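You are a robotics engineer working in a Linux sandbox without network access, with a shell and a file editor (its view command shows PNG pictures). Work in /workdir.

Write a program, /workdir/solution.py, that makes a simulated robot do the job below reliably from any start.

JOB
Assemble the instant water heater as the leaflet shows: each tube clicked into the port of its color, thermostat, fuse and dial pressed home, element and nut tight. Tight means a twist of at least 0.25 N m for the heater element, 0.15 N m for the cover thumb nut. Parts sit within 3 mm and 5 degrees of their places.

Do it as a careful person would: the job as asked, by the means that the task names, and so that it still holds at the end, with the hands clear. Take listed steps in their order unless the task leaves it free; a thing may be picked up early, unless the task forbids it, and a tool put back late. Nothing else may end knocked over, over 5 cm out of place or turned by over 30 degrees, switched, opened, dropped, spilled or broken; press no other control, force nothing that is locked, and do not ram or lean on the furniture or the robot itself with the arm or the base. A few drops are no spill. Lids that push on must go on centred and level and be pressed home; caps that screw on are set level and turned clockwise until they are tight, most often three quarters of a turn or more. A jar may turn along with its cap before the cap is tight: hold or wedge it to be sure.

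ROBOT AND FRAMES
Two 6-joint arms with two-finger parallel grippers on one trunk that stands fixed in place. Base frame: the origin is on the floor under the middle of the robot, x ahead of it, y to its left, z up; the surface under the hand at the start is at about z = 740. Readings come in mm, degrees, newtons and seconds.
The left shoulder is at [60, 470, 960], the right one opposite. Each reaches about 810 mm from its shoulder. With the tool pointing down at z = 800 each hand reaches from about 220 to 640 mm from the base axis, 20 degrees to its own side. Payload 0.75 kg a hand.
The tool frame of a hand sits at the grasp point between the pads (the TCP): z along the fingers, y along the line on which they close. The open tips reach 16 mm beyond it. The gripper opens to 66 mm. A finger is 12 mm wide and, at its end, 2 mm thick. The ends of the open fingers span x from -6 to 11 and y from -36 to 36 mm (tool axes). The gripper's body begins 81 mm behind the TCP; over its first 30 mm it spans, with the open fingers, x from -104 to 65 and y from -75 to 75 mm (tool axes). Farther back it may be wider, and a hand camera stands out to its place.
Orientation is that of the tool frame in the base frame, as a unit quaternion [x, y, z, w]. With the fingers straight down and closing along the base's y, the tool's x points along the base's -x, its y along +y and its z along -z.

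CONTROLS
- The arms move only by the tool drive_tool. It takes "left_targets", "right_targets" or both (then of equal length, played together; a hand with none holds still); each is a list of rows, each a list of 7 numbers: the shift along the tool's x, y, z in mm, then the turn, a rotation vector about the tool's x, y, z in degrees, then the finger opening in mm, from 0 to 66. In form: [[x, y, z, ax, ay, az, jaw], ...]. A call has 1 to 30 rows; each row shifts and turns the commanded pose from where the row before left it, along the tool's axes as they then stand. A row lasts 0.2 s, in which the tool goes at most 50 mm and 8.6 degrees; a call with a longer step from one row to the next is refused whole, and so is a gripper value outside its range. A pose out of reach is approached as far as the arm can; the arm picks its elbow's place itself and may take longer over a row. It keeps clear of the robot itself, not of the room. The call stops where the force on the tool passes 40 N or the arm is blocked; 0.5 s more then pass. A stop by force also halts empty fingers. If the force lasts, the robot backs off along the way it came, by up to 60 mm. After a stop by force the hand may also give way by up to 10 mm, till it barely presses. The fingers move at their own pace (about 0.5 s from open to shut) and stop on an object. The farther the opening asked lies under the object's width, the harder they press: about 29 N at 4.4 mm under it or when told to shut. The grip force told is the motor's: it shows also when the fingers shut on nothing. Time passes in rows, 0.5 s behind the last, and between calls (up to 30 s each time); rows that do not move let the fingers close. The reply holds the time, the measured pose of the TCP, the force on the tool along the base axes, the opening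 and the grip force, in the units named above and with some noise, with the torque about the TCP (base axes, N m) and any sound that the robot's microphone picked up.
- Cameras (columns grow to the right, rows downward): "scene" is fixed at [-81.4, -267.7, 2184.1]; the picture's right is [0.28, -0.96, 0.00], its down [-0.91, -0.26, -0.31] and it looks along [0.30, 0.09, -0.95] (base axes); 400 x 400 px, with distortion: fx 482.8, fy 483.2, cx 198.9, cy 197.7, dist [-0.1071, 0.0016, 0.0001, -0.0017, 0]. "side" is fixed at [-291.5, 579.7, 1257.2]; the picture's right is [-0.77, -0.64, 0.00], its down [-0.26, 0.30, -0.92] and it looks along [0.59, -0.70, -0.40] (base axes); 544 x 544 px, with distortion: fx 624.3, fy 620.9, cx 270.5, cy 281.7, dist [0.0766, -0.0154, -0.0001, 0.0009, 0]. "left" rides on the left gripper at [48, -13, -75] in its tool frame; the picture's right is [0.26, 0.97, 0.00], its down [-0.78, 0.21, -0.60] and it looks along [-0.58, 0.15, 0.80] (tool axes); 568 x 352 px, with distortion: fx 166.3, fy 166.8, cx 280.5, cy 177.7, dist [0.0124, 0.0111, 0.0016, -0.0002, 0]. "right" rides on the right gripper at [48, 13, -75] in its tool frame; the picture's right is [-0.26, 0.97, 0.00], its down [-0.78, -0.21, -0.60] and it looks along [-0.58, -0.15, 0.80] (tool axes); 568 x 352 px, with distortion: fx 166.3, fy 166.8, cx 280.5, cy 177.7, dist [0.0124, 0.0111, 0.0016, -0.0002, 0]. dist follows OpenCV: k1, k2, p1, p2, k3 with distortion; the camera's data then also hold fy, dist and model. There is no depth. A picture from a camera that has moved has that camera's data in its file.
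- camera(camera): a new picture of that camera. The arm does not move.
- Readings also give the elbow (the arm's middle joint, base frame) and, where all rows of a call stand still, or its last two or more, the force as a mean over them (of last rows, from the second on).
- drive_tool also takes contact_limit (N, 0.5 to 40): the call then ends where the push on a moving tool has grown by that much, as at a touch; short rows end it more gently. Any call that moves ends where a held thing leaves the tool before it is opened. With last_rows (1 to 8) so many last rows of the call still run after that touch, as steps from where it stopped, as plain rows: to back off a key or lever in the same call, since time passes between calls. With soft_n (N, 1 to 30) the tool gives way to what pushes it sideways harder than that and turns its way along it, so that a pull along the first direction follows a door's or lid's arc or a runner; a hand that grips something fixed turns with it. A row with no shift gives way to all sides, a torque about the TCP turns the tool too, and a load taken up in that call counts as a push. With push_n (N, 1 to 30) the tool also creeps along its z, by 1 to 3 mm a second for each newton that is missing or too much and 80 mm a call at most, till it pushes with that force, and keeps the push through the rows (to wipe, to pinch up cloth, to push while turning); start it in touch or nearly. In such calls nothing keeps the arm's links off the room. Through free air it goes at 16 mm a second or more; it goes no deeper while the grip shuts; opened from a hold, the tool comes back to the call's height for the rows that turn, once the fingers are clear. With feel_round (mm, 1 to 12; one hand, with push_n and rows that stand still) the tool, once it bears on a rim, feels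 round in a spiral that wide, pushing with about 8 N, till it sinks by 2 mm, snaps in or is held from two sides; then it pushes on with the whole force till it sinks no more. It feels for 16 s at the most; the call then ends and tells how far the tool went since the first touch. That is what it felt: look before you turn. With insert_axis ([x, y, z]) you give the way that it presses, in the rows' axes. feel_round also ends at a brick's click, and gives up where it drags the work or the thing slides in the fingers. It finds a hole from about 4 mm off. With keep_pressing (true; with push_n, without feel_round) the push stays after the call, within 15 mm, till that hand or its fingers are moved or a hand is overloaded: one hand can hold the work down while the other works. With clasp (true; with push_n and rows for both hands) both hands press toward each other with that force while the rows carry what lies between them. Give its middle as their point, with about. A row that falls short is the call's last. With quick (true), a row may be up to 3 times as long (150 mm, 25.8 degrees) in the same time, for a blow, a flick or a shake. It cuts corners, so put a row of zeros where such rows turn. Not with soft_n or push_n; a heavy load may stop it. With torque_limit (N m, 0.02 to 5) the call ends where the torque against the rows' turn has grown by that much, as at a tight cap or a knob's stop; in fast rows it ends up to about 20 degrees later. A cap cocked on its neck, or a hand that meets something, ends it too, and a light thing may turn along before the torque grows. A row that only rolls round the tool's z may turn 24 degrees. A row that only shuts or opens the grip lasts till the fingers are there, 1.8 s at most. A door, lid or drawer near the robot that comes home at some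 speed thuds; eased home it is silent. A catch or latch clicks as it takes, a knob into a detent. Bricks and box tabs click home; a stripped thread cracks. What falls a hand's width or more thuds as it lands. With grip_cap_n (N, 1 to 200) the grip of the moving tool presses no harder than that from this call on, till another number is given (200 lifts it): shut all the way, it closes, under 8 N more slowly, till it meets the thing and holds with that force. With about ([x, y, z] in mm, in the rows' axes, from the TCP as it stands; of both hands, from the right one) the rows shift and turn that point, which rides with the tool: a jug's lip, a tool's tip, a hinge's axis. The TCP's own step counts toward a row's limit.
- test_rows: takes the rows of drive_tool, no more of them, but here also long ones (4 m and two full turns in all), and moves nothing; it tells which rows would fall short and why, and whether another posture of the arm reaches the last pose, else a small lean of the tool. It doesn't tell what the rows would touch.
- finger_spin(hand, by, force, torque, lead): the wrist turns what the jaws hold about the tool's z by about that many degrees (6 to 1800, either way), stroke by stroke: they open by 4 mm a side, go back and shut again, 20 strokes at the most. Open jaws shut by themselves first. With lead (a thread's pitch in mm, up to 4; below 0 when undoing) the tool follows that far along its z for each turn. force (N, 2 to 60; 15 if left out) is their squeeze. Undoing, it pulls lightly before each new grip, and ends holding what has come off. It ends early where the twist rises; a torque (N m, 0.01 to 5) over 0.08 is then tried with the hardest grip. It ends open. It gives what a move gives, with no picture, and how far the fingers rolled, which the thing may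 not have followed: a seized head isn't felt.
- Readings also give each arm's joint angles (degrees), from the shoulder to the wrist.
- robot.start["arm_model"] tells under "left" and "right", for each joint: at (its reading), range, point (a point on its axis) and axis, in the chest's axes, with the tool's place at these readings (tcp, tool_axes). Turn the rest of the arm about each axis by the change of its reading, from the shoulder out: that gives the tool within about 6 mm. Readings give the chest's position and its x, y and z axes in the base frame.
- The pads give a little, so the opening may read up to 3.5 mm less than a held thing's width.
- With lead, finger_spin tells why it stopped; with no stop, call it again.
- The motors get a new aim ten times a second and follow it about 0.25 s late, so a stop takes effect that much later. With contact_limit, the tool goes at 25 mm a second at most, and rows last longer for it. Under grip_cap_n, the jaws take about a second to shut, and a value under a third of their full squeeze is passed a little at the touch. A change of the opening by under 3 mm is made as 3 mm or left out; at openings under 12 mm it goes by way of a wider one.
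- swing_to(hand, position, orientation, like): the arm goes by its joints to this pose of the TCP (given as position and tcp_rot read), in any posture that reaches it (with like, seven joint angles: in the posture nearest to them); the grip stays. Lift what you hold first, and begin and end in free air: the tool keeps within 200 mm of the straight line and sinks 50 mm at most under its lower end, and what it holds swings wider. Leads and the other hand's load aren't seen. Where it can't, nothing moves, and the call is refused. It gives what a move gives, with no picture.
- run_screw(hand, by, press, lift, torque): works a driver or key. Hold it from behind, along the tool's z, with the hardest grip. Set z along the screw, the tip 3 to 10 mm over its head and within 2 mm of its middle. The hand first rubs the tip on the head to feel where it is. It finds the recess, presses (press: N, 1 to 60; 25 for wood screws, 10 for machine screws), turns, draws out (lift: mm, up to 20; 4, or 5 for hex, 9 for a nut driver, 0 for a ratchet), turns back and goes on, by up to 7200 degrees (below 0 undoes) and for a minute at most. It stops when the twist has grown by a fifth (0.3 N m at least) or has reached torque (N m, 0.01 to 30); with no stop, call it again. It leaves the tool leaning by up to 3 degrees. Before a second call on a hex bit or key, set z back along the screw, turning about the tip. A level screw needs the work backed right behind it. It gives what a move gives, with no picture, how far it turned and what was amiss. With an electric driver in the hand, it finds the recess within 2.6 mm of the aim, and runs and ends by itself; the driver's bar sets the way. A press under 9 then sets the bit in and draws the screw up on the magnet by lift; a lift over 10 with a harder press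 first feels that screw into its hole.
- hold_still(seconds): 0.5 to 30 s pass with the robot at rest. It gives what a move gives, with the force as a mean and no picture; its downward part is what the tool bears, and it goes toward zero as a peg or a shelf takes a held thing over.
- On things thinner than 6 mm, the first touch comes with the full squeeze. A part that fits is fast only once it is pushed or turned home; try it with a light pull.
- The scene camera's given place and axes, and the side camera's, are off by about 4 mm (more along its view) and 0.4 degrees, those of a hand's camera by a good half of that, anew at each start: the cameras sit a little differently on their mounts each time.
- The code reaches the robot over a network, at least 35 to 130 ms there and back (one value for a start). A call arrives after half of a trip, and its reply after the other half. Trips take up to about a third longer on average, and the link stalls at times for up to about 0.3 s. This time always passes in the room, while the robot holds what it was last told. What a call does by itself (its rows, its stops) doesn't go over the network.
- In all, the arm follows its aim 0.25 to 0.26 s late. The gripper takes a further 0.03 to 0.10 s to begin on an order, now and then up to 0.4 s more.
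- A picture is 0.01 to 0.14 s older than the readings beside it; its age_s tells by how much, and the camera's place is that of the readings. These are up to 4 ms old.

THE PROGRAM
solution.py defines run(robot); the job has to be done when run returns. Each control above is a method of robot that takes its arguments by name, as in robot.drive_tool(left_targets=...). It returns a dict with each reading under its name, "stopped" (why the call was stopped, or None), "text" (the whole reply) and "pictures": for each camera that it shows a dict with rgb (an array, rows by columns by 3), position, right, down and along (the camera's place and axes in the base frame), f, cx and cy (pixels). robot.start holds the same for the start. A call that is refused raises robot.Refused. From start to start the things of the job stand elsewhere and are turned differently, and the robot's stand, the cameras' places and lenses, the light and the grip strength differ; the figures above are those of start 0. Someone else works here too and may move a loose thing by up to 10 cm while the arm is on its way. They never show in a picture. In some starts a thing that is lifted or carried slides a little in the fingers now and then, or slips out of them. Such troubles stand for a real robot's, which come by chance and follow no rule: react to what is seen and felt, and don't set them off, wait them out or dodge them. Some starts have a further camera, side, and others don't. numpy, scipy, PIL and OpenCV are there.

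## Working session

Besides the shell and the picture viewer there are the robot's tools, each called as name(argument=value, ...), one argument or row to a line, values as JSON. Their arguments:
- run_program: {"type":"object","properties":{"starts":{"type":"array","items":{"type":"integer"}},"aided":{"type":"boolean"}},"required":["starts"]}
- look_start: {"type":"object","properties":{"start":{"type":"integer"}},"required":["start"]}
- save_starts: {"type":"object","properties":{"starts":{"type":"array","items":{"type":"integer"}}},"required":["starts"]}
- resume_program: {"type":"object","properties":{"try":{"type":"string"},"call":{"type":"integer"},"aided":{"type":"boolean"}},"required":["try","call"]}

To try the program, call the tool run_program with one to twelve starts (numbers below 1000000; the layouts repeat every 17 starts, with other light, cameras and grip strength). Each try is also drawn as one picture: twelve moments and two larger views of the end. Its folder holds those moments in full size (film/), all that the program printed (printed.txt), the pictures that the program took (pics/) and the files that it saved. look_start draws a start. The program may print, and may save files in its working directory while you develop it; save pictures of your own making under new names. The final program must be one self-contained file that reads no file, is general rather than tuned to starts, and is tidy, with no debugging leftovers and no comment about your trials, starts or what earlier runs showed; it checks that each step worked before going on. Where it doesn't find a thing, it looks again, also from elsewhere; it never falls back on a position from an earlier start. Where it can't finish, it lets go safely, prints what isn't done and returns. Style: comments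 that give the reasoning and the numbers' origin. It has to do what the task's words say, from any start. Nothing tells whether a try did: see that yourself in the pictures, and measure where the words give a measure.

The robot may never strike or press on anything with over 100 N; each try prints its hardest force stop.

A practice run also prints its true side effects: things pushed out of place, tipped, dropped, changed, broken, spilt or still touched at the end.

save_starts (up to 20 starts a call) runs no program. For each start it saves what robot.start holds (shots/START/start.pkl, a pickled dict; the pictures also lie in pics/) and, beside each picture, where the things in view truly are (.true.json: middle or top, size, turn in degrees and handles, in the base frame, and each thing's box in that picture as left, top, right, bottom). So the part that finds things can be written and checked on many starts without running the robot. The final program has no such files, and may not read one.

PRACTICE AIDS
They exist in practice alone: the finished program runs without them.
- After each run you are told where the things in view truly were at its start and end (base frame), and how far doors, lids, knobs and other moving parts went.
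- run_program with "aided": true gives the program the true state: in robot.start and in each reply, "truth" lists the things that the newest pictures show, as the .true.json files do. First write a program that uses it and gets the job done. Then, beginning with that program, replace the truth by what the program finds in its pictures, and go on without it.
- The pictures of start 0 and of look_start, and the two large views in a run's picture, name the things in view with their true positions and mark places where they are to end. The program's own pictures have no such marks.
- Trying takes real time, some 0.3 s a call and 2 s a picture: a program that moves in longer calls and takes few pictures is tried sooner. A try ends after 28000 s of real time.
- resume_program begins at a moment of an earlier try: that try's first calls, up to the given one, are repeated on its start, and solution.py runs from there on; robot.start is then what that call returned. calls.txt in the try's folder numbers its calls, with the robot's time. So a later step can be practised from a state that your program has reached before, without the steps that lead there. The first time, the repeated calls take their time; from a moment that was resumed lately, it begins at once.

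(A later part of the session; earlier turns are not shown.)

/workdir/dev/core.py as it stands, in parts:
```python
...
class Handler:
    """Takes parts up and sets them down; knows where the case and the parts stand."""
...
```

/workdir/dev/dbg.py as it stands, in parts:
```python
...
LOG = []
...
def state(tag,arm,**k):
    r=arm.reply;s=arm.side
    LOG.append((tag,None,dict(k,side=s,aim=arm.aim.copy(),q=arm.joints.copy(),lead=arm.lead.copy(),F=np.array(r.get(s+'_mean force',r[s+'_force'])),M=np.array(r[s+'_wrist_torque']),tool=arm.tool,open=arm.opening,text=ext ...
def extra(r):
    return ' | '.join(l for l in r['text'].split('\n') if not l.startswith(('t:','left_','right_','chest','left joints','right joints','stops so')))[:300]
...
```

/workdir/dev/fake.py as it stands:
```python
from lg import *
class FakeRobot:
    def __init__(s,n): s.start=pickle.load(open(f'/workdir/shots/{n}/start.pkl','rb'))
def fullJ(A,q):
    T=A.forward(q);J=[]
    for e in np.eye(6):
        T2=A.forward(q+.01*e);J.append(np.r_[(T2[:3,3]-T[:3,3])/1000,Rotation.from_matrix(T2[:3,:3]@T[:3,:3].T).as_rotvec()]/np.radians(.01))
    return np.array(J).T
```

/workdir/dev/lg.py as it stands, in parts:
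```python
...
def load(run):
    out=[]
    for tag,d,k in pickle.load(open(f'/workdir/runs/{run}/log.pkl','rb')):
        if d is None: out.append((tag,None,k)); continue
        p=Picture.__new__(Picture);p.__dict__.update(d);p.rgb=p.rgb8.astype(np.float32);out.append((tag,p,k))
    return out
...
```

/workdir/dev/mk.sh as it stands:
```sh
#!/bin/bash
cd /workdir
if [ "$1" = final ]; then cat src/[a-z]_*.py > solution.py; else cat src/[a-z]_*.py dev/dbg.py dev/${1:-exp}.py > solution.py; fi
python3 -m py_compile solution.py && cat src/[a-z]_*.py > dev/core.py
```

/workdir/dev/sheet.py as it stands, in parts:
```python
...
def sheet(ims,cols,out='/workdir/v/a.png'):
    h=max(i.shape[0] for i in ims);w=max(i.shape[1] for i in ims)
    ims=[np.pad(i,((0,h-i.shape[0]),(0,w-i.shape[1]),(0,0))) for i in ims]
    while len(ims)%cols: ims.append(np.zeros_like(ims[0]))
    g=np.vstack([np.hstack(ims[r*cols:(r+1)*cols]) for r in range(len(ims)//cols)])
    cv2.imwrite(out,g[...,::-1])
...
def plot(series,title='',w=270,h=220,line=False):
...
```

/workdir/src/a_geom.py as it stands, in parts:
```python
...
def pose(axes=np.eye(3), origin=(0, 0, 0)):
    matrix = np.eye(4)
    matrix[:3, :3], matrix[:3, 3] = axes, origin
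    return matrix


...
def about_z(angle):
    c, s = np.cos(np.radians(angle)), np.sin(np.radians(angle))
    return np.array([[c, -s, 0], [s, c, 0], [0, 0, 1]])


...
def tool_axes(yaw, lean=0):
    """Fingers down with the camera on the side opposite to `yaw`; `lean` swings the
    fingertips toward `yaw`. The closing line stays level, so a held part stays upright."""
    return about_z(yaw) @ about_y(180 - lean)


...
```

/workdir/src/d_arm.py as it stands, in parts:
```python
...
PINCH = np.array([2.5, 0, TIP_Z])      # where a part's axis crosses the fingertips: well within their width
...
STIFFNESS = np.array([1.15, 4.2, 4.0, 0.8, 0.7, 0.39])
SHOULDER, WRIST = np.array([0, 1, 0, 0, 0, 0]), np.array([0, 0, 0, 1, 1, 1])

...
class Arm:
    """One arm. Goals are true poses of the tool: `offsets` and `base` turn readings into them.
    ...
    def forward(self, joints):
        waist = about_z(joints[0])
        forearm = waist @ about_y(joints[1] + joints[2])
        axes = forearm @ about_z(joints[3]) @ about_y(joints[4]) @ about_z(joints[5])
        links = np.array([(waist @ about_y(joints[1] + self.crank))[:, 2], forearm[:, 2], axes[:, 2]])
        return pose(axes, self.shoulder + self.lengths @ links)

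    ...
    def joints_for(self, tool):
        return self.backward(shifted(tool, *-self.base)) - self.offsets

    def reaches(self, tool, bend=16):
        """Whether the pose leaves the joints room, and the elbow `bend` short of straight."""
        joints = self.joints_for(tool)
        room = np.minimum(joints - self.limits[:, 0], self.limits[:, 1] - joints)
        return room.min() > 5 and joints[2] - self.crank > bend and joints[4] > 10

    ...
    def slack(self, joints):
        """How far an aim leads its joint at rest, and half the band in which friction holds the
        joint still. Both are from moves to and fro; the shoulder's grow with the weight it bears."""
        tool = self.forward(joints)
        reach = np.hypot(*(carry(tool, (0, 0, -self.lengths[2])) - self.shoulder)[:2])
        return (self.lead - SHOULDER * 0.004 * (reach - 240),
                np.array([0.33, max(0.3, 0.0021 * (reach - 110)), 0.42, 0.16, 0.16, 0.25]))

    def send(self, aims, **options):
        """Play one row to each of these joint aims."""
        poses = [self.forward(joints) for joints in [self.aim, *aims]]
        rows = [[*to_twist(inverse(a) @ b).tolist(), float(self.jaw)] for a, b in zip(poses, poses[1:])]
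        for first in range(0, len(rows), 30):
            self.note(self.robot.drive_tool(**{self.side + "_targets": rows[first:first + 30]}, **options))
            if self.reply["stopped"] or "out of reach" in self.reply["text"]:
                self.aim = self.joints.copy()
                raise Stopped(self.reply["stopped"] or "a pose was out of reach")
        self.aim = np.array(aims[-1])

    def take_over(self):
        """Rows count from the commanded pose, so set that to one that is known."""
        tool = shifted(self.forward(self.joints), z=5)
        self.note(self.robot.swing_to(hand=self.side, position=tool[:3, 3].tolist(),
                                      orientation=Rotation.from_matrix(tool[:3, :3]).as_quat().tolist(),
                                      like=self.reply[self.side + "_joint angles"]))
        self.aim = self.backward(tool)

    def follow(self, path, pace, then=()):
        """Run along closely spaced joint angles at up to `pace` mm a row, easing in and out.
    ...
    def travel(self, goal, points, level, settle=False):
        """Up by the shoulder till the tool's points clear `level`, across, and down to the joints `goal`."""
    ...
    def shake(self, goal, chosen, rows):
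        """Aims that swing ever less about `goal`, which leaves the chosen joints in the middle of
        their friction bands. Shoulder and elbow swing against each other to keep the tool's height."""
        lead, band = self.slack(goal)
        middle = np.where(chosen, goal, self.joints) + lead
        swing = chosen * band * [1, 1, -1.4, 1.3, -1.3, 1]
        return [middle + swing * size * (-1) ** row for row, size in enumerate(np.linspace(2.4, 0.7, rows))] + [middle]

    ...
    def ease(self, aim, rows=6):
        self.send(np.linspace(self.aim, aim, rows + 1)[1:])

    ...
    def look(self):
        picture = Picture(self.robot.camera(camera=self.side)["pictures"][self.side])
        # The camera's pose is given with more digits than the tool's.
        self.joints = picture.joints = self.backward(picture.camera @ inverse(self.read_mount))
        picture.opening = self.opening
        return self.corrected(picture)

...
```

```bash
cd /workdir/dev && cat > t2.py <<'E'
from fake import *
import sys
L=load(sys.argv[1])
for i,(tag,p,k) in enumerate(L):
    if p is not None: print(i,'PIC',tag);continue
    if i>int(sys.argv[3]) or i<int(sys.argv[2]): continue
    print(i,tag[:6].ljust(6),'q',k['q'].round(1),'aim-q',(k['aim']-k['q']).round(2),'dq',(k['q']-k['q0']).round(2) if tag!='follow' else '', 'z %.1f'%k['tool'][2,3])
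E
python3 t2.py 010_start12 20 90
```

```text
20 follow q [  2.5 -10.  119.3  -2.2  39.6  74.6] aim-q [ 0.   -1.35 -0.43 -0.14 -0.07 -0.1 ] dq  z 999.1
21 follow q [ 46.4  33.4  56.1  -2.8  84.6 -14.6] aim-q [ 0.3  -0.69 -1.    0.08  0.08 -0.32] dq  z 985.6
22 follow q [ 46.4  38.4  56.7  -2.7  84.3 -14.6] aim-q [-0.04 -0.99 -1.17  0.12  0.21 -0.08] dq  z 936.2
23 settle q [ 46.4  38.4  56.7  -2.7  84.3 -14.6] aim-q [-0.04 -0.99 -1.17  0.12  0.21 -0.08] dq [ 0.01  4.93  0.58  0.05 -0.29  0.01] z 936.2
24 PIC hover
25 follow q [ 46.2  40.3  54.2  -2.5  85.5 -14.9] aim-q [-0.11 -1.56 -0.42  0.04  0.1   0.03] dq  z 931.4
26 settle q [ 46.2  40.3  54.2  -2.5  85.5 -14.9] aim-q [-0.11 -1.56 -0.42  0.04  0.1   0.03] dq [-0.2   2.   -2.65  0.29  1.32 -0.29] z 931.4
27 follow q [ 46.1  39.1  55.5  -2.6  85.5 -14.6] aim-q [-0.09 -0.99 -0.99  0.05  0.02 -0.1 ] dq  z 935.2
28 settle q [ 46.1  39.1  55.5  -2.6  85.5 -14.6] aim-q [-0.09 -0.99 -0.99  0.05  0.02 -0.1 ] dq [-0.08 -1.13  1.31 -0.08 -0.03  0.24] z 935.2
29 nudge  q [ 46.1  39.1  55.3  -2.6  84.7 -14.9] aim-q [-0.08 -0.97 -0.76  0.15  0.21  0.  ] dq [-0.01 -0.02 -0.23 -0.06 -0.81 -0.25] z 936.7
30 nudge  q [ 46.1  39.1  55.   -2.6  85.2 -14.8] aim-q [-0.09 -1.01 -0.74  0.16  0.01 -0.02] dq [-0.    0.03 -0.24  0.09  0.55  0.07] z 937.7
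31 dip    q [ 46.1  41.4  55.2  -2.5  85.1 -14.8] aim-q [-0.08 -0.58 -0.9   0.13  0.19 -0.06] dq [-0.02  2.27  0.16  0.03 -0.18  0.04] z 915.5
32 dip    q [ 46.1  40.9  54.8  -2.6  85.  -14.7] aim-q [-0.11 -2.16 -0.49  0.18  0.3  -0.08] dq [ 0.04 -0.53 -0.42 -0.06 -0.11  0.02] z 922.6
33 dip    q [ 46.1  40.8  54.8  -2.6  85.  -14.7] aim-q [-0.12 -2.17 -0.49  0.18  0.28 -0.09] dq [ 0.01 -0.02  0.01  0.    0.02  0.01] z 922.8
34 dip    q [ 46.1  40.1  55.   -2.6  84.9 -14.7] aim-q [-0.13 -1.94 -0.74  0.23  0.36 -0.09] dq [ 0.01 -0.75  0.25 -0.04 -0.07  0.  ] z 928.6
35 dip    q [ 46.1  41.2  55.3  -2.7  85.  -14.7] aim-q [-0.11 -0.47 -1.01  0.3   0.26 -0.11] dq [-0.02  1.08  0.27 -0.07  0.1   0.01] z 917.1
36 dip    q [ 46.1  40.5  55.1  -2.3  85.4 -14.8] aim-q [-0.11 -2.09 -0.83 -0.05 -0.13 -0.05] dq [ 0.01 -0.66 -0.19  0.35  0.39 -0.05] z 924.2
37 dip    q [ 46.   40.6  55.4  -2.3  85.  -14.8] aim-q [-0.06 -0.28 -1.08 -0.05  0.25 -0.01] dq [-0.05  0.12  0.26 -0.   -0.38 -0.04] z 921.7
38 PIC near
39 nudge  q [ 46.1  40.7  55.9  -2.6  83.9 -14.7] aim-q [-0.08 -1.45 -1.19  0.22  0.77 -0.09] dq [-0.01  0.21  0.2  -0.15 -0.94  0.13] z 918.6
40 nudge  q [ 46.1  40.7  56.   -2.4  84.5 -14.8] aim-q [-0.1  -1.32 -1.02  0.11  0.53 -0.13] dq [ 0.01  0.08  0.03  0.19  0.55 -0.02] z 917.7
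41 nudge  q [ 46.   40.7  55.8  -2.5  84.6 -14.8] aim-q [-0.07 -1.21 -0.78  0.05  0.35 -0.14] dq [-0.02 -0.03 -0.21 -0.03  0.13 -0.02] z 919.1
42 dip    q [ 46.   41.4  55.9  -2.5  84.5 -14.8] aim-q [-0.05 -0.21 -0.9   0.09  0.48 -0.14] dq [-0.02  0.74  0.12 -0.04 -0.13  0.  ] z 911.6
43 ease   q [ 46.   41.5  55.7  -2.5  84.6 -14.8] aim-q [-0.08 -0.56 -0.23  0.04 -0.01 -0.11] dq [-0.01  0.11 -0.17  0.03  0.18 -0.02] z 911.5
44 ease   q [ 46.   41.6  55.7  -2.5  84.6 -14.8] aim-q [-0.07  0.68  0.17  0.05  0.08 -0.11] dq [-0.02  0.02 -0.02 -0.   -0.   -0.02] z 911.4
45 ease   q [ 46.   41.2  56.3  -2.5  84.  -14.8] aim-q [-0.08  1.81 -0.07  0.02  0.64 -0.14] dq [-0.01 -0.35  0.65  0.02 -0.66  0.  ] z 911.3
46 ease   q [ 46.   41.4  56.4  -2.5  83.7 -14.8] aim-q [-0.1   2.06  0.91  0.02  0.24 -0.15] dq [ 0.01  0.17  0.1  -0.   -0.27  0.02] z 909.2
47 ease   q [ 46.   41.4  56.6  -2.5  83.5 -14.8] aim-q [-0.09  2.93  1.2   0.01  0.22 -0.14] dq [ 0.    0.04  0.13 -0.   -0.16  0.01] z 908.2
48 PIC home
49 ease   q [ 46.   41.5  56.3  -2.5  83.5 -14.7] aim-q [-0.19 -1.44 -0.64  0.01  0.34 -0.31] dq [ 0.1   0.19 -0.35  0.06  0.06  0.18] z 908.3
50 grip   q [ 46.   41.5  56.3  -2.5  83.7 -14.8] aim-q [-0.18 -1.44 -0.61 -0.02  0.21 -0.28] dq [-0.02  0.   -0.03  0.03  0.13 -0.03] z 908.4
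51 follow q [ 46.   41.5  54.5  -2.4  85.8 -14.8] aim-q [-0.08 -2.21 -1.24  0.    0.44 -0.01] dq  z 918.6
52 PIC after
53 follow q [ 46.1  35.3  54.3  -2.5  85.8 -15. ] aim-q [-0.13 -2.19 -0.65  0.02  0.39 -0.06] dq  z 977.8
54 follow q [ 14.6  -8.2 120.1  -3.3  36.6 -88.8] aim-q [-0.41 -1.03 -0.75  0.39  0.17 -0.88] dq  z 987.7
55 follow q [ 14.4  20.4 119.6  -2.9  36.3 -89.3] aim-q [ 0.13 -0.52 -0.89  0.29  0.6  -0.38] dq  z 794.3
56 dip    q [ 14.3  24.6 119.4  -2.7  36.4 -89.5] aim-q [ 0.18 -0.6  -0.66  0.06  0.51 -0.14] dq [ 0.05  4.23 -0.23  0.21  0.16 -0.04] z 768.3
57 dip    q [ 14.4  24.4 119.1  -2.8  37.  -89.2] aim-q [ 0.11 -1.93 -0.42  0.15 -0.02 -0.42] dq [ 0.06 -0.2  -0.24 -0.08  0.53  0.28] z 770.3
58 dip    q [ 14.4  24.3 119.2  -2.7  36.5 -89.4] aim-q [ 0.14 -1.6  -0.44  0.12  0.39 -0.28] dq [-0.02 -0.03  0.02  0.03 -0.41 -0.13] z 770.4
59 nudge  q [ 14.3  24.4 118.5  -3.1  36.7 -89.6] aim-q [-0.04 -1.05 -0.29  0.    0.55  0.26] dq [-0.05  0.1  -0.7  -0.35  0.13 -0.27] z 772.1
60 nudge  q [ 14.3  24.4 117.9  -3.3  38.  -89.2] aim-q [-0.09 -0.96 -0.47  0.28  0.48 -0.08] dq [-0.01 -0.   -0.52 -0.18  1.29  0.43] z 773.7
61 nudge  q [ 14.2  24.4 117.4  -2.6  39.1 -89.9] aim-q [-0.01 -0.97 -0.47 -0.22  0.22  0.4 ] dq [-0.09  0.01 -0.51  0.7   1.1  -0.66] z 775.4
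62 nudge  q [ 14.3  24.5 116.8  -2.8  39.4 -89.2] aim-q [-0.1  -1.08 -0.39 -0.03  0.5  -0.18] dq [ 0.01  0.1  -0.6  -0.26  0.36  0.61] z 776.7
63 nudge  q [ 14.2  24.6 116.4  -2.7  40.5 -89.7] aim-q [-0.06 -1.02 -0.54 -0.18  0.55 -0.02] dq [-0.04  0.03 -0.44  0.17  1.05 -0.44] z 778.0
64 grip   q [ 14.2  24.5 116.4  -2.9  40.5 -89.7] aim-q [-0.04 -0.98 -0.6   0.07  0.54 -0.04] dq [-0.01 -0.04  0.05 -0.25  0.01  0.02] z 778.1
65 grip   q [ 14.2  24.6 116.4  -3.   40.8 -89.8] aim-q [-0.05 -1.   -0.52  0.13  0.24  0.07] dq [ 0.    0.03 -0.07 -0.07  0.3  -0.11] z 778.1
66 follow q [ 14.2  20.6 115.1  -2.9  46.  -90. ] aim-q [-0.13 -1.88 -0.78 -0.18  0.37  0.13] dq  z 808.2
67 follow q [ 14.3  -5.7 115.1  -3.2  46.3 -89.9] aim-q [-0.16 -1.43 -1.02  0.15  0.29 -0.13] dq  z 986.8
68 follow q [ 24.6  -4.8 116.2  -3.2  38.5 120. ] aim-q [ 0.24 -0.61 -0.9   0.18  0.41  0.27] dq  z 985.5
69 follow q [ 24.3  22.5 115.   -2.8  38.9 120. ] aim-q [ 0.16 -0.85 -0.49 -0.05  0.19  0.05] dq  z 797.0
70 nudge  q [ 24.3  22.4 114.6  -3.1  39.4 120. ] aim-q [-0.06 -0.91 -0.65 -0.04  0.36 -0.2 ] dq [-0.03 -0.11 -0.34 -0.31  0.43  0.11] z 799.1
71 nudge  q [ 24.1  22.4 114.2  -2.8  39.9 119. ] aim-q [ 0.08 -1.06 -0.6  -0.24  0.28  0.6 ] dq [-0.17  0.04 -0.39  0.36  0.52 -1.02] z 800.2
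72 nudge  q [ 23.9  22.5 113.6  -2.5  40.6 119.4] aim-q [ 0.06 -1.1  -0.42 -0.19  0.14  0.19] dq [-0.15  0.08 -0.57  0.29  0.68  0.42] z 801.7
73 nudge  q [ 23.8  22.5 113.1  -2.1  41.1 118.6] aim-q [ 0.06 -1.03 -0.45 -0.23  0.43  0.41] dq [-0.15 -0.01 -0.54  0.44  0.5  -0.81] z 803.8
74 nudge  q [ 23.6  22.6 112.4  -1.8  42.2 118.6] aim-q [ 0.06 -1.1  -0.33 -0.17  0.31  0.16] dq [-0.15  0.06 -0.65  0.3   1.14 -0.07] z 805.7
75 dip    q [ 23.6  28.  112.4  -2.   42.  118.5] aim-q [ 0.09 -0.81 -0.32  0.1   0.49  0.17] dq [-0.03  5.48 -0.01 -0.28 -0.18 -0.01] z 768.7
76 dip    q [ 23.6  27.6 112.4  -1.7  42.1 118.3] aim-q [ 0.12 -2.12 -0.35 -0.24  0.37  0.37] dq [-0.02 -0.44  0.03  0.34  0.12 -0.2 ] z 771.5
77 dip    q [ 23.5  28.  112.4  -1.9  42.2 118.3] aim-q [ 0.15 -0.95 -0.35  0.    0.35  0.38] dq [-0.04  0.41 -0.   -0.24  0.02 -0.01] z 768.8
78 dip    q [ 23.5  27.5 112.4  -1.7  42.  118.5] aim-q [ 0.17 -2.23 -0.35 -0.18  0.56  0.22] dq [-0.02 -0.48  0.    0.19 -0.21  0.16] z 771.9
79 dip    q [ 23.6  27.6 112.4  -2.   42.1 118.5] aim-q [ 0.12 -0.74 -0.29  0.09  0.43  0.21] dq [ 0.06  0.11 -0.06 -0.27  0.13  0.02] z 771.4
80 nudge  q [ 23.5  27.6 112.   -1.4  43.1 118.1] aim-q [-0.03 -1.35 -0.61  0.05  0.52 -0.1 ] dq [-0.06  0.01 -0.38  0.6   0.99 -0.44] z 772.7
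81 nudge  q [ 23.5  27.7 111.3  -1.2  44.  117.7] aim-q [-0.07 -1.39 -0.29  0.12  0.28 -0.1 ] dq [-0.02  0.04 -0.7   0.22  0.96 -0.36] z 774.9
82 nudge  q [ 23.5  27.6 110.6  -1.   44.8 117.7] aim-q [-0.05 -1.31 -0.3   0.06  0.46 -0.18] dq [-0.04 -0.06 -0.69  0.17  0.79 -0.02] z 777.8
83 nudge  q [ 23.3  27.7 110.1  -1.1  46.  117.2] aim-q [ 0.07 -1.43 -0.48  0.15  0.43  0.11] dq [-0.16  0.05 -0.51 -0.03  1.18 -0.47] z 779.4
84 nudge  q [ 23.2  27.6 109.5  -0.5  46.3 116.9] aim-q [ 0.   -1.34 -0.38  0.05  0.92  0.19] dq [-0.1  -0.05 -0.61  0.52  0.3  -0.31] z 781.8
85 grip   q [ 23.2  27.7 109.4  -0.5  46.3 117.1] aim-q [-0.01 -1.38 -0.32  0.04  0.9   0.02] dq [ 0.01  0.05 -0.06  0.01  0.02  0.17] z 781.8
86 grip   q [ 23.2  27.6 109.5  -0.3  46.6 116.9] aim-q [ 0.01 -1.33 -0.38 -0.15  0.62  0.18] dq [-0.02 -0.05  0.06  0.19  0.28 -0.16] z 782.0
87 follow q [ 23.2  23.8 108.4  -0.5  51.3 117. ] aim-q [-0.06 -2.12 -0.98 -0.01  0.91  0.51] dq  z 812.8
88 follow q [ 23.2  -0.6 108.3  -0.4  52.  117.3] aim-q [-0.1  -1.52 -0.9   0.02 -0.   -0.14] dq  z 986.6
89 follow q [11.8 12.3 91.9 -2.9 59.4  0.5] aim-q [-0.19 -0.68 -1.23 -0.02  0.48 -0.3 ] dq  z 979.8
90 follow q [11.7 24.  91.7 -2.7 59.   0.4] aim-q [ 0.42 -0.9  -0.45 -0.02  0.56 -0.03] dq  z 884.2
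108 PIC hover
114 PIC near
130 PIC home
134 PIC after
153 PIC hover
159 PIC near
175 PIC home
179 PIC after
```

```bash
cd /workdir && python3 - <<'E'
import re
s=open('dev/dbg.py').read()
s=s.replace("text=extra(r),","jr=np.delete(r[s+'_joint angles'],2),pos=np.array(r[s+'_position']),quat=np.array(r[s+'_tcp_rot']),text=extra(r),")
open('dev/dbg.py','w').write(s)
E
cat > dev/exp2.py <<'E'
def main(robot):
    H=Handler(robot);L,R=H.left,H.right
    L.take_over();R.take_over()
    P=np.array([PINCH])
    L.travel(L.joints_for(pose(tool_axes(-15),(350,390,1000))),P,980)
    for A,hd in((R,12),(L,-12)):
        for r,z,lean in((300,1000,0),(450,1000,0),(540,980,0),(620,980,25),(480,900,0),(380,890,30),(240,880,0),(330,890,-15)):
            g=pose(tool_axes(hd,lean),A.shoulder*[1,1,0]+about_z(hd)@[r,0,z])
            if not A.reaches(g): print('skip',r,z,lean);continue
            q=A.joints_for(g)
            A.follow(np.linspace(A.joints,q,6),30)
            for k in range(2):
                A.lead=np.array([0,0,-.6,0,0,0.])
                A.send(A.shake(q,np.ones(6),20));state('sag',A)
            if A is R and r in(540,240):
                for k in range(6): A.send([A.aim]);state('still',A)
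                pic=A.look();state('cam',A)
                base=A.aim.copy()
                for j in((0,1,2,3,4,5) if r==540 else (1,2,4)):
                    b=A.slack(q)[1][j]
                    for u in(.5,1,1.3,1.6,1.9,2.2,0,-.5,-1,-1.3,-1.6,-1.9,-2.2,0):
                        A.ease(base+np.eye(6)[j]*b*u,2);LOG.pop();state('step%d'%j,A)
        A.follow(np.linspace(A.joints,A.joints_for(pose(tool_axes(hd),A.shoulder*[1,1,0]+about_z(hd)@[300,0,1000])),6),30)
E
dev/mk.sh exp2
```

```text
(no output)
```

run_program(
  starts=[3,21],
)

```text
start 3: the program ran to its end; ended at 345 s after 193 calls; force stops 0; side effects: none; picture: runs/011_start3/film.png
truly, at the start (base frame, mm): instant heater case middle [459.0, -69.0, 839.0], turned -121.0 degrees; heater gasket middle [321.0, 271.0, 748.0], turned -93.0 degrees; port collet middle [404.0, -272.0, 751.0], turned -90.0 degrees; port collet middle [404.0, -342.0, 751.0], turned -90.0 degrees; port collet middle [404.0, -412.0, 751.0], turned -90.0 degrees; wiring cover middle [506.0, 190.0, 768.0], turned -93.0 degrees; heater element middle [318.0, 131.0, 790.0], turned -93.0 degrees; thermostat middle [322.0, 201.0, 766.0], turned -93.0 degrees; thermal fuse middle [396.0, 267.0, 752.0], turned -93.0 degrees; cover thumb nut middle [324.0, -292.0, 750.0], turned -90.0 degrees; thermostat dial middle [324.0, -392.0, 751.0], turned -90.0 degrees; blue inlet tube middle [504.0, -271.0, 794.0], turned -90.0 degrees; white vent tube middle [504.0, -341.0, 794.0], turned -90.0 degrees; red outlet tube middle [504.0, -411.0, 794.0], turned -90.0 degrees; tube tray middle [424.0, -342.0, 757.0], turned -90.0 degrees; heater tray middle [422.0, 195.0, 778.0], turned -93.0 degrees
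truly, at the end (base frame, mm): instant heater case middle [459.0, -69.0, 839.0], turned -121.0 degrees; heater gasket middle [321.0, 271.0, 748.0], turned -93.0 degrees; port collet middle [404.0, -272.0, 751.0], turned -90.0 degrees; port collet middle [404.0, -342.0, 751.0], turned -90.0 degrees; port collet middle [404.0, -412.0, 751.0], turned -90.0 degrees; wiring cover middle [506.0, 190.0, 768.0], turned -93.0 degrees; heater element middle [318.0, 131.0, 790.0], turned -93.0 degrees; thermostat middle [322.0, 201.0, 766.0], turned -93.0 degrees; thermal fuse middle [396.0, 267.0, 752.0], turned -93.0 degrees; cover thumb nut middle [324.0, -292.0, 750.0], turned -90.0 degrees; thermostat dial middle [324.0, -392.0, 751.0], turned -90.0 degrees; blue inlet tube middle [504.0, -271.0, 794.0], turned -90.0 degrees; white vent tube middle [504.0, -341.0, 794.0], turned -90.0 degrees; red outlet tube middle [504.0, -411.0, 794.0], turned -90.0 degrees; tube tray middle [424.0, -342.0, 757.0], turned -90.0 degrees; heater tray middle [422.0, 195.0, 778.0], turned -93.0 degrees

start 21: the program ran to its end; ended at 334 s after 193 calls; force stops 0; side effects: none; picture: runs/011_start21/film.png
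truly, at the start (base frame, mm): instant heater case middle [435.0, -65.0, 839.0], turned -61.0 degrees; heater gasket middle [332.0, 266.0, 748.0], turned -83.0 degrees; port collet middle [401.0, -258.0, 751.0], turned -87.0 degrees; port collet middle [405.0, -328.0, 751.0], turned -87.0 degrees; port collet middle [409.0, -398.0, 751.0], turned -87.0 degrees; wiring cover middle [529.0, 219.0, 768.0], turned -83.0 degrees; heater element middle [353.0, 127.0, 790.0], turned -83.0 degrees; thermostat middle [345.0, 197.0, 766.0], turned -83.0 degrees; thermal fuse middle [407.0, 275.0, 752.0], turned -83.0 degrees; cover thumb nut middle [322.0, -282.0, 750.0], turned -87.0 degrees; thermostat dial middle [328.0, -382.0, 751.0], turned -87.0 degrees; blue inlet tube middle [501.0, -253.0, 794.0], turned -87.0 degrees; white vent tube middle [505.0, -323.0, 794.0], turned -87.0 degrees; red outlet tube middle [509.0, -392.0, 794.0], turned -87.0 degrees; tube tray middle [425.0, -327.0, 757.0], turned -87.0 degrees; heater tray middle [445.0, 209.0, 778.0], turned -83.0 degrees
truly, at the end (base frame, mm): instant heater case middle [435.0, -65.0, 839.0], turned -61.0 degrees; heater gasket middle [332.0, 266.0, 748.0], turned -83.0 degrees; port collet middle [401.0, -258.0, 751.0], turned -87.0 degrees; port collet middle [405.0, -328.0, 751.0], turned -87.0 degrees; port collet middle [409.0, -398.0, 751.0], turned -87.0 degrees; wiring cover middle [529.0, 219.0, 768.0], turned -83.0 degrees; heater element middle [353.0, 127.0, 790.0], turned -83.0 degrees; thermostat middle [345.0, 197.0, 766.0], turned -83.0 degrees; thermal fuse middle [407.0, 275.0, 752.0], turned -83.0 degrees; cover thumb nut middle [322.0, -282.0, 750.0], turned -87.0 degrees; thermostat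 dial middle [328.0, -382.0, 751.0], turned -87.0 degrees; blue inlet tube middle [501.0, -253.0, 794.0], turned -87.0 degrees; white vent tube middle [505.0, -323.0, 794.0], turned -87.0 degrees; red outlet tube middle [509.0, -392.0, 794.0], turned -87.0 degrees; tube tray middle [425.0, -327.0, 757.0], turned -87.0 degrees; heater tray middle [445.0, 209.0, 778.0], turned -83.0 degrees
```

```bash
cd /workdir/dev && cat > t2.py <<'E'
from fake import *
import sys
L=load('011_start3')
np.set_printoptions(precision=2)
A=Arm(FakeRobot(3),'right')
n=0
for i,(tag,p,k) in enumerate(L):
    if tag in('still','cam'): print(tag,k['q'].round(2),k['jr'],k['pos'],k['quat'].tolist())
for j in range(6):
    S=[k for t,p,k in L if t=='step%d'%j][:14]
    print(j,'aim',np.array([k['aim'][j]-S[-1]['aim'][j] for k in S]).round(2).tolist())
    print('   q ',np.array([k['q'][j]-S[-1]['aim'][j] for k in S]).round(2).tolist())
    print('   jr',np.array([k['jr'][j]-S[-1]['aim'][j] for k in S]).round(2).tolist())
E
python3 t2.py
```

```text
still [12.05 41.01 42.86 -0.23 96.15 -0.14] [12.  41.1 42.7 -0.2 96.3 -0.2] [ 588.2 -358.   979.7] [-0.106, 0.994, -0.002, 0.0]
still [12.05 41.01 42.86 -0.23 96.15 -0.14] [12.  41.1 42.7 -0.2 96.3 -0.2] [ 588.2 -358.   979.7] [-0.106, 0.994, -0.002, 0.0]
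still [12.05 41.01 42.84 -0.23 96.17 -0.14] [12.  41.1 42.7 -0.2 96.3 -0.2] [ 588.2 -358.   979.8] [-0.106, 0.994, -0.002, 0.0]
still [12.05 41.01 42.84 -0.23 96.17 -0.14] [12.  41.1 42.7 -0.2 96.3 -0.2] [ 588.2 -358.   979.8] [-0.106, 0.994, -0.002, 0.0]
still [12.01 41.   42.86 -0.11 96.15 -0.17] [12.  41.1 42.7 -0.2 96.3 -0.2] [ 588.2 -358.   979.8] [-0.106, 0.994, -0.001, 0.0]
still [12.01 41.   42.86 -0.11 96.15 -0.17] [12.  41.1 42.7 -0.1 96.3 -0.2] [ 588.2 -358.   979.8] [-0.106, 0.994, -0.001, 0.0]
cam [12.02 40.89 43.04 -0.21 96.01 -0.16] [12.  41.1 42.7 -0.1 96.3 -0.2] [ 588.2 -358.   979.8] [-0.106, 0.994, -0.001, 0.0]
still [ 12.09  -9.78 138.75  -0.11  51.27   0.23] [ 12.1  -9.8 138.7  -0.2  51.4   0.1] [ 294.8 -420.   877.5] [-0.104, 0.995, -0.001, -0.002]
still [ 12.09  -9.8  138.74  -0.11  51.3    0.23] [ 12.1  -9.8 138.7  -0.2  51.4   0.1] [ 294.8 -420.   877.6] [-0.104, 0.995, -0.001, -0.002]
still [ 12.09  -9.8  138.74  -0.11  51.3    0.23] [ 12.1  -9.8 138.7  -0.2  51.4   0.1] [ 294.8 -420.   877.6] [-0.104, 0.995, -0.001, -0.002]
still [ 12.09  -9.8  138.74  -0.11  51.3    0.23] [ 12.1  -9.8 138.7  -0.2  51.4   0.1] [ 294.8 -420.   877.6] [-0.104, 0.995, -0.001, -0.002]
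still [ 12.09  -9.78 138.72  -0.11  51.3    0.22] [ 12.1  -9.8 138.7  -0.2  51.4   0.1] [ 294.9 -420.   877.6] [-0.104, 0.995, -0.001, -0.002]
still [ 12.09  -9.78 138.72  -0.11  51.3    0.22] [ 12.1  -9.8 138.7  -0.2  51.4   0.1] [ 294.9 -420.   877.6] [-0.104, 0.995, -0.001, -0.002]
cam [ 12.12  -9.79 138.72  -0.27  51.28   0.23] [ 12.1  -9.8 138.7  -0.2  51.4   0.1] [ 294.9 -420.   877.6] [-0.104, 0.995, -0.001, -0.002]
0 aim [0.16, 0.33, 0.43, 0.53, 0.63, 0.73, 0.0, -0.16, -0.33, -0.43, -0.53, -0.63, -0.73, 0.0]
   q  [0.01, 0.02, 0.18, 0.31, 0.49, 0.53, 0.51, 0.37, 0.13, -0.03, -0.04, -0.21, -0.25, -0.29]
   jr [0.0, 0.0, 0.2, 0.3, 0.5, 0.5, 0.5, 0.3, 0.1, 0.0, 0.0, -0.2, -0.2, -0.3]
1 aim [0.45, 0.9, 1.17, 1.44, 1.72, 1.99, 0.0, -0.45, -0.9, -1.17, -1.44, -1.72, -1.99, 0.0]
   q  [1.18, 1.66, 1.78, 1.96, 1.96, 2.16, 2.11, 1.49, 1.49, 0.88, 0.68, 0.11, -0.31, 0.02]
   jr [1.22, 1.72, 1.72, 2.02, 2.02, 2.22, 2.22, 1.62, 1.52, 0.82, 0.82, 0.32, -0.38, 0.12]
2 aim [0.21, 0.42, 0.55, 0.67, 0.8, 0.92, 0.0, -0.21, -0.42, -0.55, -0.67, -0.8, -0.92, 0.0]
   q  [1.24, 1.24, 1.53, 1.66, 1.92, 1.93, 1.05, 0.66, 0.61, 0.54, 0.52, 0.59, 0.03, 1.14]
   jr [1.04, 1.34, 1.44, 1.44, 1.94, 1.94, 0.94, 0.64, 0.54, 0.54, 0.54, 0.44, 0.14, 1.14]
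3 aim [0.08, 0.16, 0.21, 0.26, 0.3, 0.35, 0.0, -0.08, -0.16, -0.21, -0.26, -0.3, -0.35, 0.0]
   q  [0.04, 0.05, 0.05, 0.05, 0.07, 0.31, -0.04, -0.04, -0.04, -0.15, -0.15, -0.13, -0.13, -0.13]
   jr [0.0, 0.0, 0.1, 0.1, 0.1, 0.3, 0.0, 0.0, -0.1, -0.1, -0.1, -0.1, -0.1, -0.1]
4 aim [0.08, 0.16, 0.21, 0.26, 0.3, 0.35, 0.0, -0.08, -0.16, -0.21, -0.26, -0.3, -0.35, 0.0]
   q  [-0.57, -0.62, -0.57, -0.59, -0.64, 0.06, -0.23, -0.15, -0.08, -0.28, -0.25, -0.34, -0.34, -0.48]
   jr [-0.46, -0.46, -0.46, -0.46, -0.46, 0.24, -0.06, -0.06, -0.06, -0.06, -0.06, -0.16, -0.26, -0.46]
5 aim [0.12, 0.25, 0.32, 0.4, 0.48, 0.55, 0.0, -0.12, -0.25, -0.32, -0.4, -0.48, -0.55, 0.0]
   q  [0.05, 0.05, 0.05, 0.05, 0.06, 0.28, 0.07, 0.05, 0.05, 0.05, 0.05, 0.05, -0.29, -0.3]
   jr [-0.0, -0.0, 0.1, 0.1, 0.1, 0.3, 0.1, -0.1, -0.1, -0.1, -0.1, -0.1, -0.4, -0.4]
```

```bash
cd /workdir && python3 - <<'E'
s=open('src/d_arm.py').read()
old='''        """Play one row to each of these joint aims."""
        poses = [self.forward(joints) for joints in [self.aim, *aims]]
'''
new='''        """Play one row to each of these joint aims.

        The motors' aims stay put while the commanded pose is within about 1 mm and 0.5 degrees
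        of them. A flick of the tool's roll, in two half rows of 0.6 degrees, makes the last exact.
        """
        poses = [self.forward(joints) for joints in [self.aim, *aims[:-1], aims[-1] + 1.2 * ROLL, aims[-1]]]
'''
assert old in s
s=s.replace(old,new)
s=s.replace("SHOULDER, WRIST = np.array([0, 1, 0, 0, 0, 0]), np.array([0, 0, 0, 1, 1, 1])","SHOULDER, ROLL, WRIST = np.eye(6)[1], np.eye(6)[5], np.array([0, 0, 0, 1, 1, 1])")
open('src/d_arm.py','w').write(s)
s=open('dev/exp2.py').read()
s=s.replace("range(6): A.send([A.aim])","range(1): A.send([A.aim])").replace("(.5,1,1.3,1.6,1.9,2.2,0,-.5,-1,-1.3,-1.6,-1.9,-2.2,0)","(.5,.8,1.1,1.4,1.7,2,3,2,1,.5,0,-.5,-1,-1.5,-2,-3,0)")
open('dev/exp2.py','w').write(s)
E
dev/mk.sh exp2
```

```text
(no output)
```

run_program(
  starts=[3],
)

```text
start 3: the program ran to its end; ended at 407 s after 210 calls; force stops 0; side effects: none; picture: runs/012_start3/film.png
truly, at the start (base frame, mm): instant heater case middle [459.0, -69.0, 839.0], turned -121.0 degrees; heater gasket middle [321.0, 271.0, 748.0], turned -93.0 degrees; port collet middle [404.0, -272.0, 751.0], turned -90.0 degrees; port collet middle [404.0, -342.0, 751.0], turned -90.0 degrees; port collet middle [404.0, -412.0, 751.0], turned -90.0 degrees; wiring cover middle [506.0, 190.0, 768.0], turned -93.0 degrees; heater element middle [318.0, 131.0, 790.0], turned -93.0 degrees; thermostat middle [322.0, 201.0, 766.0], turned -93.0 degrees; thermal fuse middle [396.0, 267.0, 752.0], turned -93.0 degrees; cover thumb nut middle [324.0, -292.0, 750.0], turned -90.0 degrees; thermostat dial middle [324.0, -392.0, 751.0], turned -90.0 degrees; blue inlet tube middle [504.0, -271.0, 794.0], turned -90.0 degrees; white vent tube middle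 [504.0, -341.0, 794.0], turned -90.0 degrees; red outlet tube middle [504.0, -411.0, 794.0], turned -90.0 degrees; tube tray middle [424.0, -342.0, 757.0], turned -90.0 degrees; heater tray middle [422.0, 195.0, 778.0], turned -93.0 degrees
truly, at the end (base frame, mm): instant heater case middle [459.0, -69.0, 839.0], turned -121.0 degrees; heater gasket middle [321.0, 271.0, 748.0], turned -93.0 degrees; port collet middle [404.0, -272.0, 751.0], turned -90.0 degrees; port collet middle [404.0, -342.0, 751.0], turned -90.0 degrees; port collet middle [404.0, -412.0, 751.0], turned -90.0 degrees; wiring cover middle [506.0, 190.0, 768.0], turned -93.0 degrees; heater element middle [318.0, 131.0, 790.0], turned -93.0 degrees; thermostat middle [322.0, 201.0, 766.0], turned -93.0 degrees; thermal fuse middle [396.0, 267.0, 752.0], turned -93.0 degrees; cover thumb nut middle [324.0, -292.0, 750.0], turned -90.0 degrees; thermostat dial middle [324.0, -392.0, 751.0], turned -90.0 degrees; blue inlet tube middle [504.0, -271.0, 794.0], turned -90.0 degrees; white vent tube middle [504.0, -341.0, 794.0], turned -90.0 degrees; red outlet tube middle [504.0, -411.0, 794.0], turned -90.0 degrees; tube tray middle [424.0, -342.0, 757.0], turned -90.0 degrees; heater tray middle [422.0, 195.0, 778.0], turned -93.0 degrees
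```

```bash
cd /workdir/dev && cat > t2.py <<'E'
from fake import *
import sys
L=load(sys.argv[1])
ims=[]
for j in range(6):
    S=[k for t,p,k in L if t=='step%d'%j]
    for S in (S[:17],S[17:]):
        if not S: continue
        b=S[-1]['aim'][j]
        ims.append(plot([([k['aim'][j]-b for k in S],[k['q'][j]-b for k in S],(255,0,0)),([k['aim'][j]-b for k in S],[k['jr'][j]-b for k in S],(0,0,255))],'J%d'%(j+1),300,260,True))
        oth=np.array([k['q']-S[0]['q'] for k in S]);print(j,np.ptp(oth,axis=0))
sheet(ims,3)
E
python3 t2.py 012_start3
```

```text
0 [1.24 0.23 0.9  0.34 0.98 0.55]
1 [0.13 4.05 1.35 0.41 1.24 0.5 ]
1 [0.27 1.12 0.19 0.29 0.62 0.57]
2 [0.09 0.26 1.74 0.32 0.92 0.68]
2 [0.15 0.24 1.49 0.65 0.48 1.09]
3 [0.09 0.27 1.27 0.85 1.16 0.64]
4 [0.09 0.28 1.12 0.47 1.3  0.47]
4 [0.17 0.12 0.28 0.5  0.72 0.75]
5 [0.08 0.2  0.29 0.48 0.51 1.58]
```

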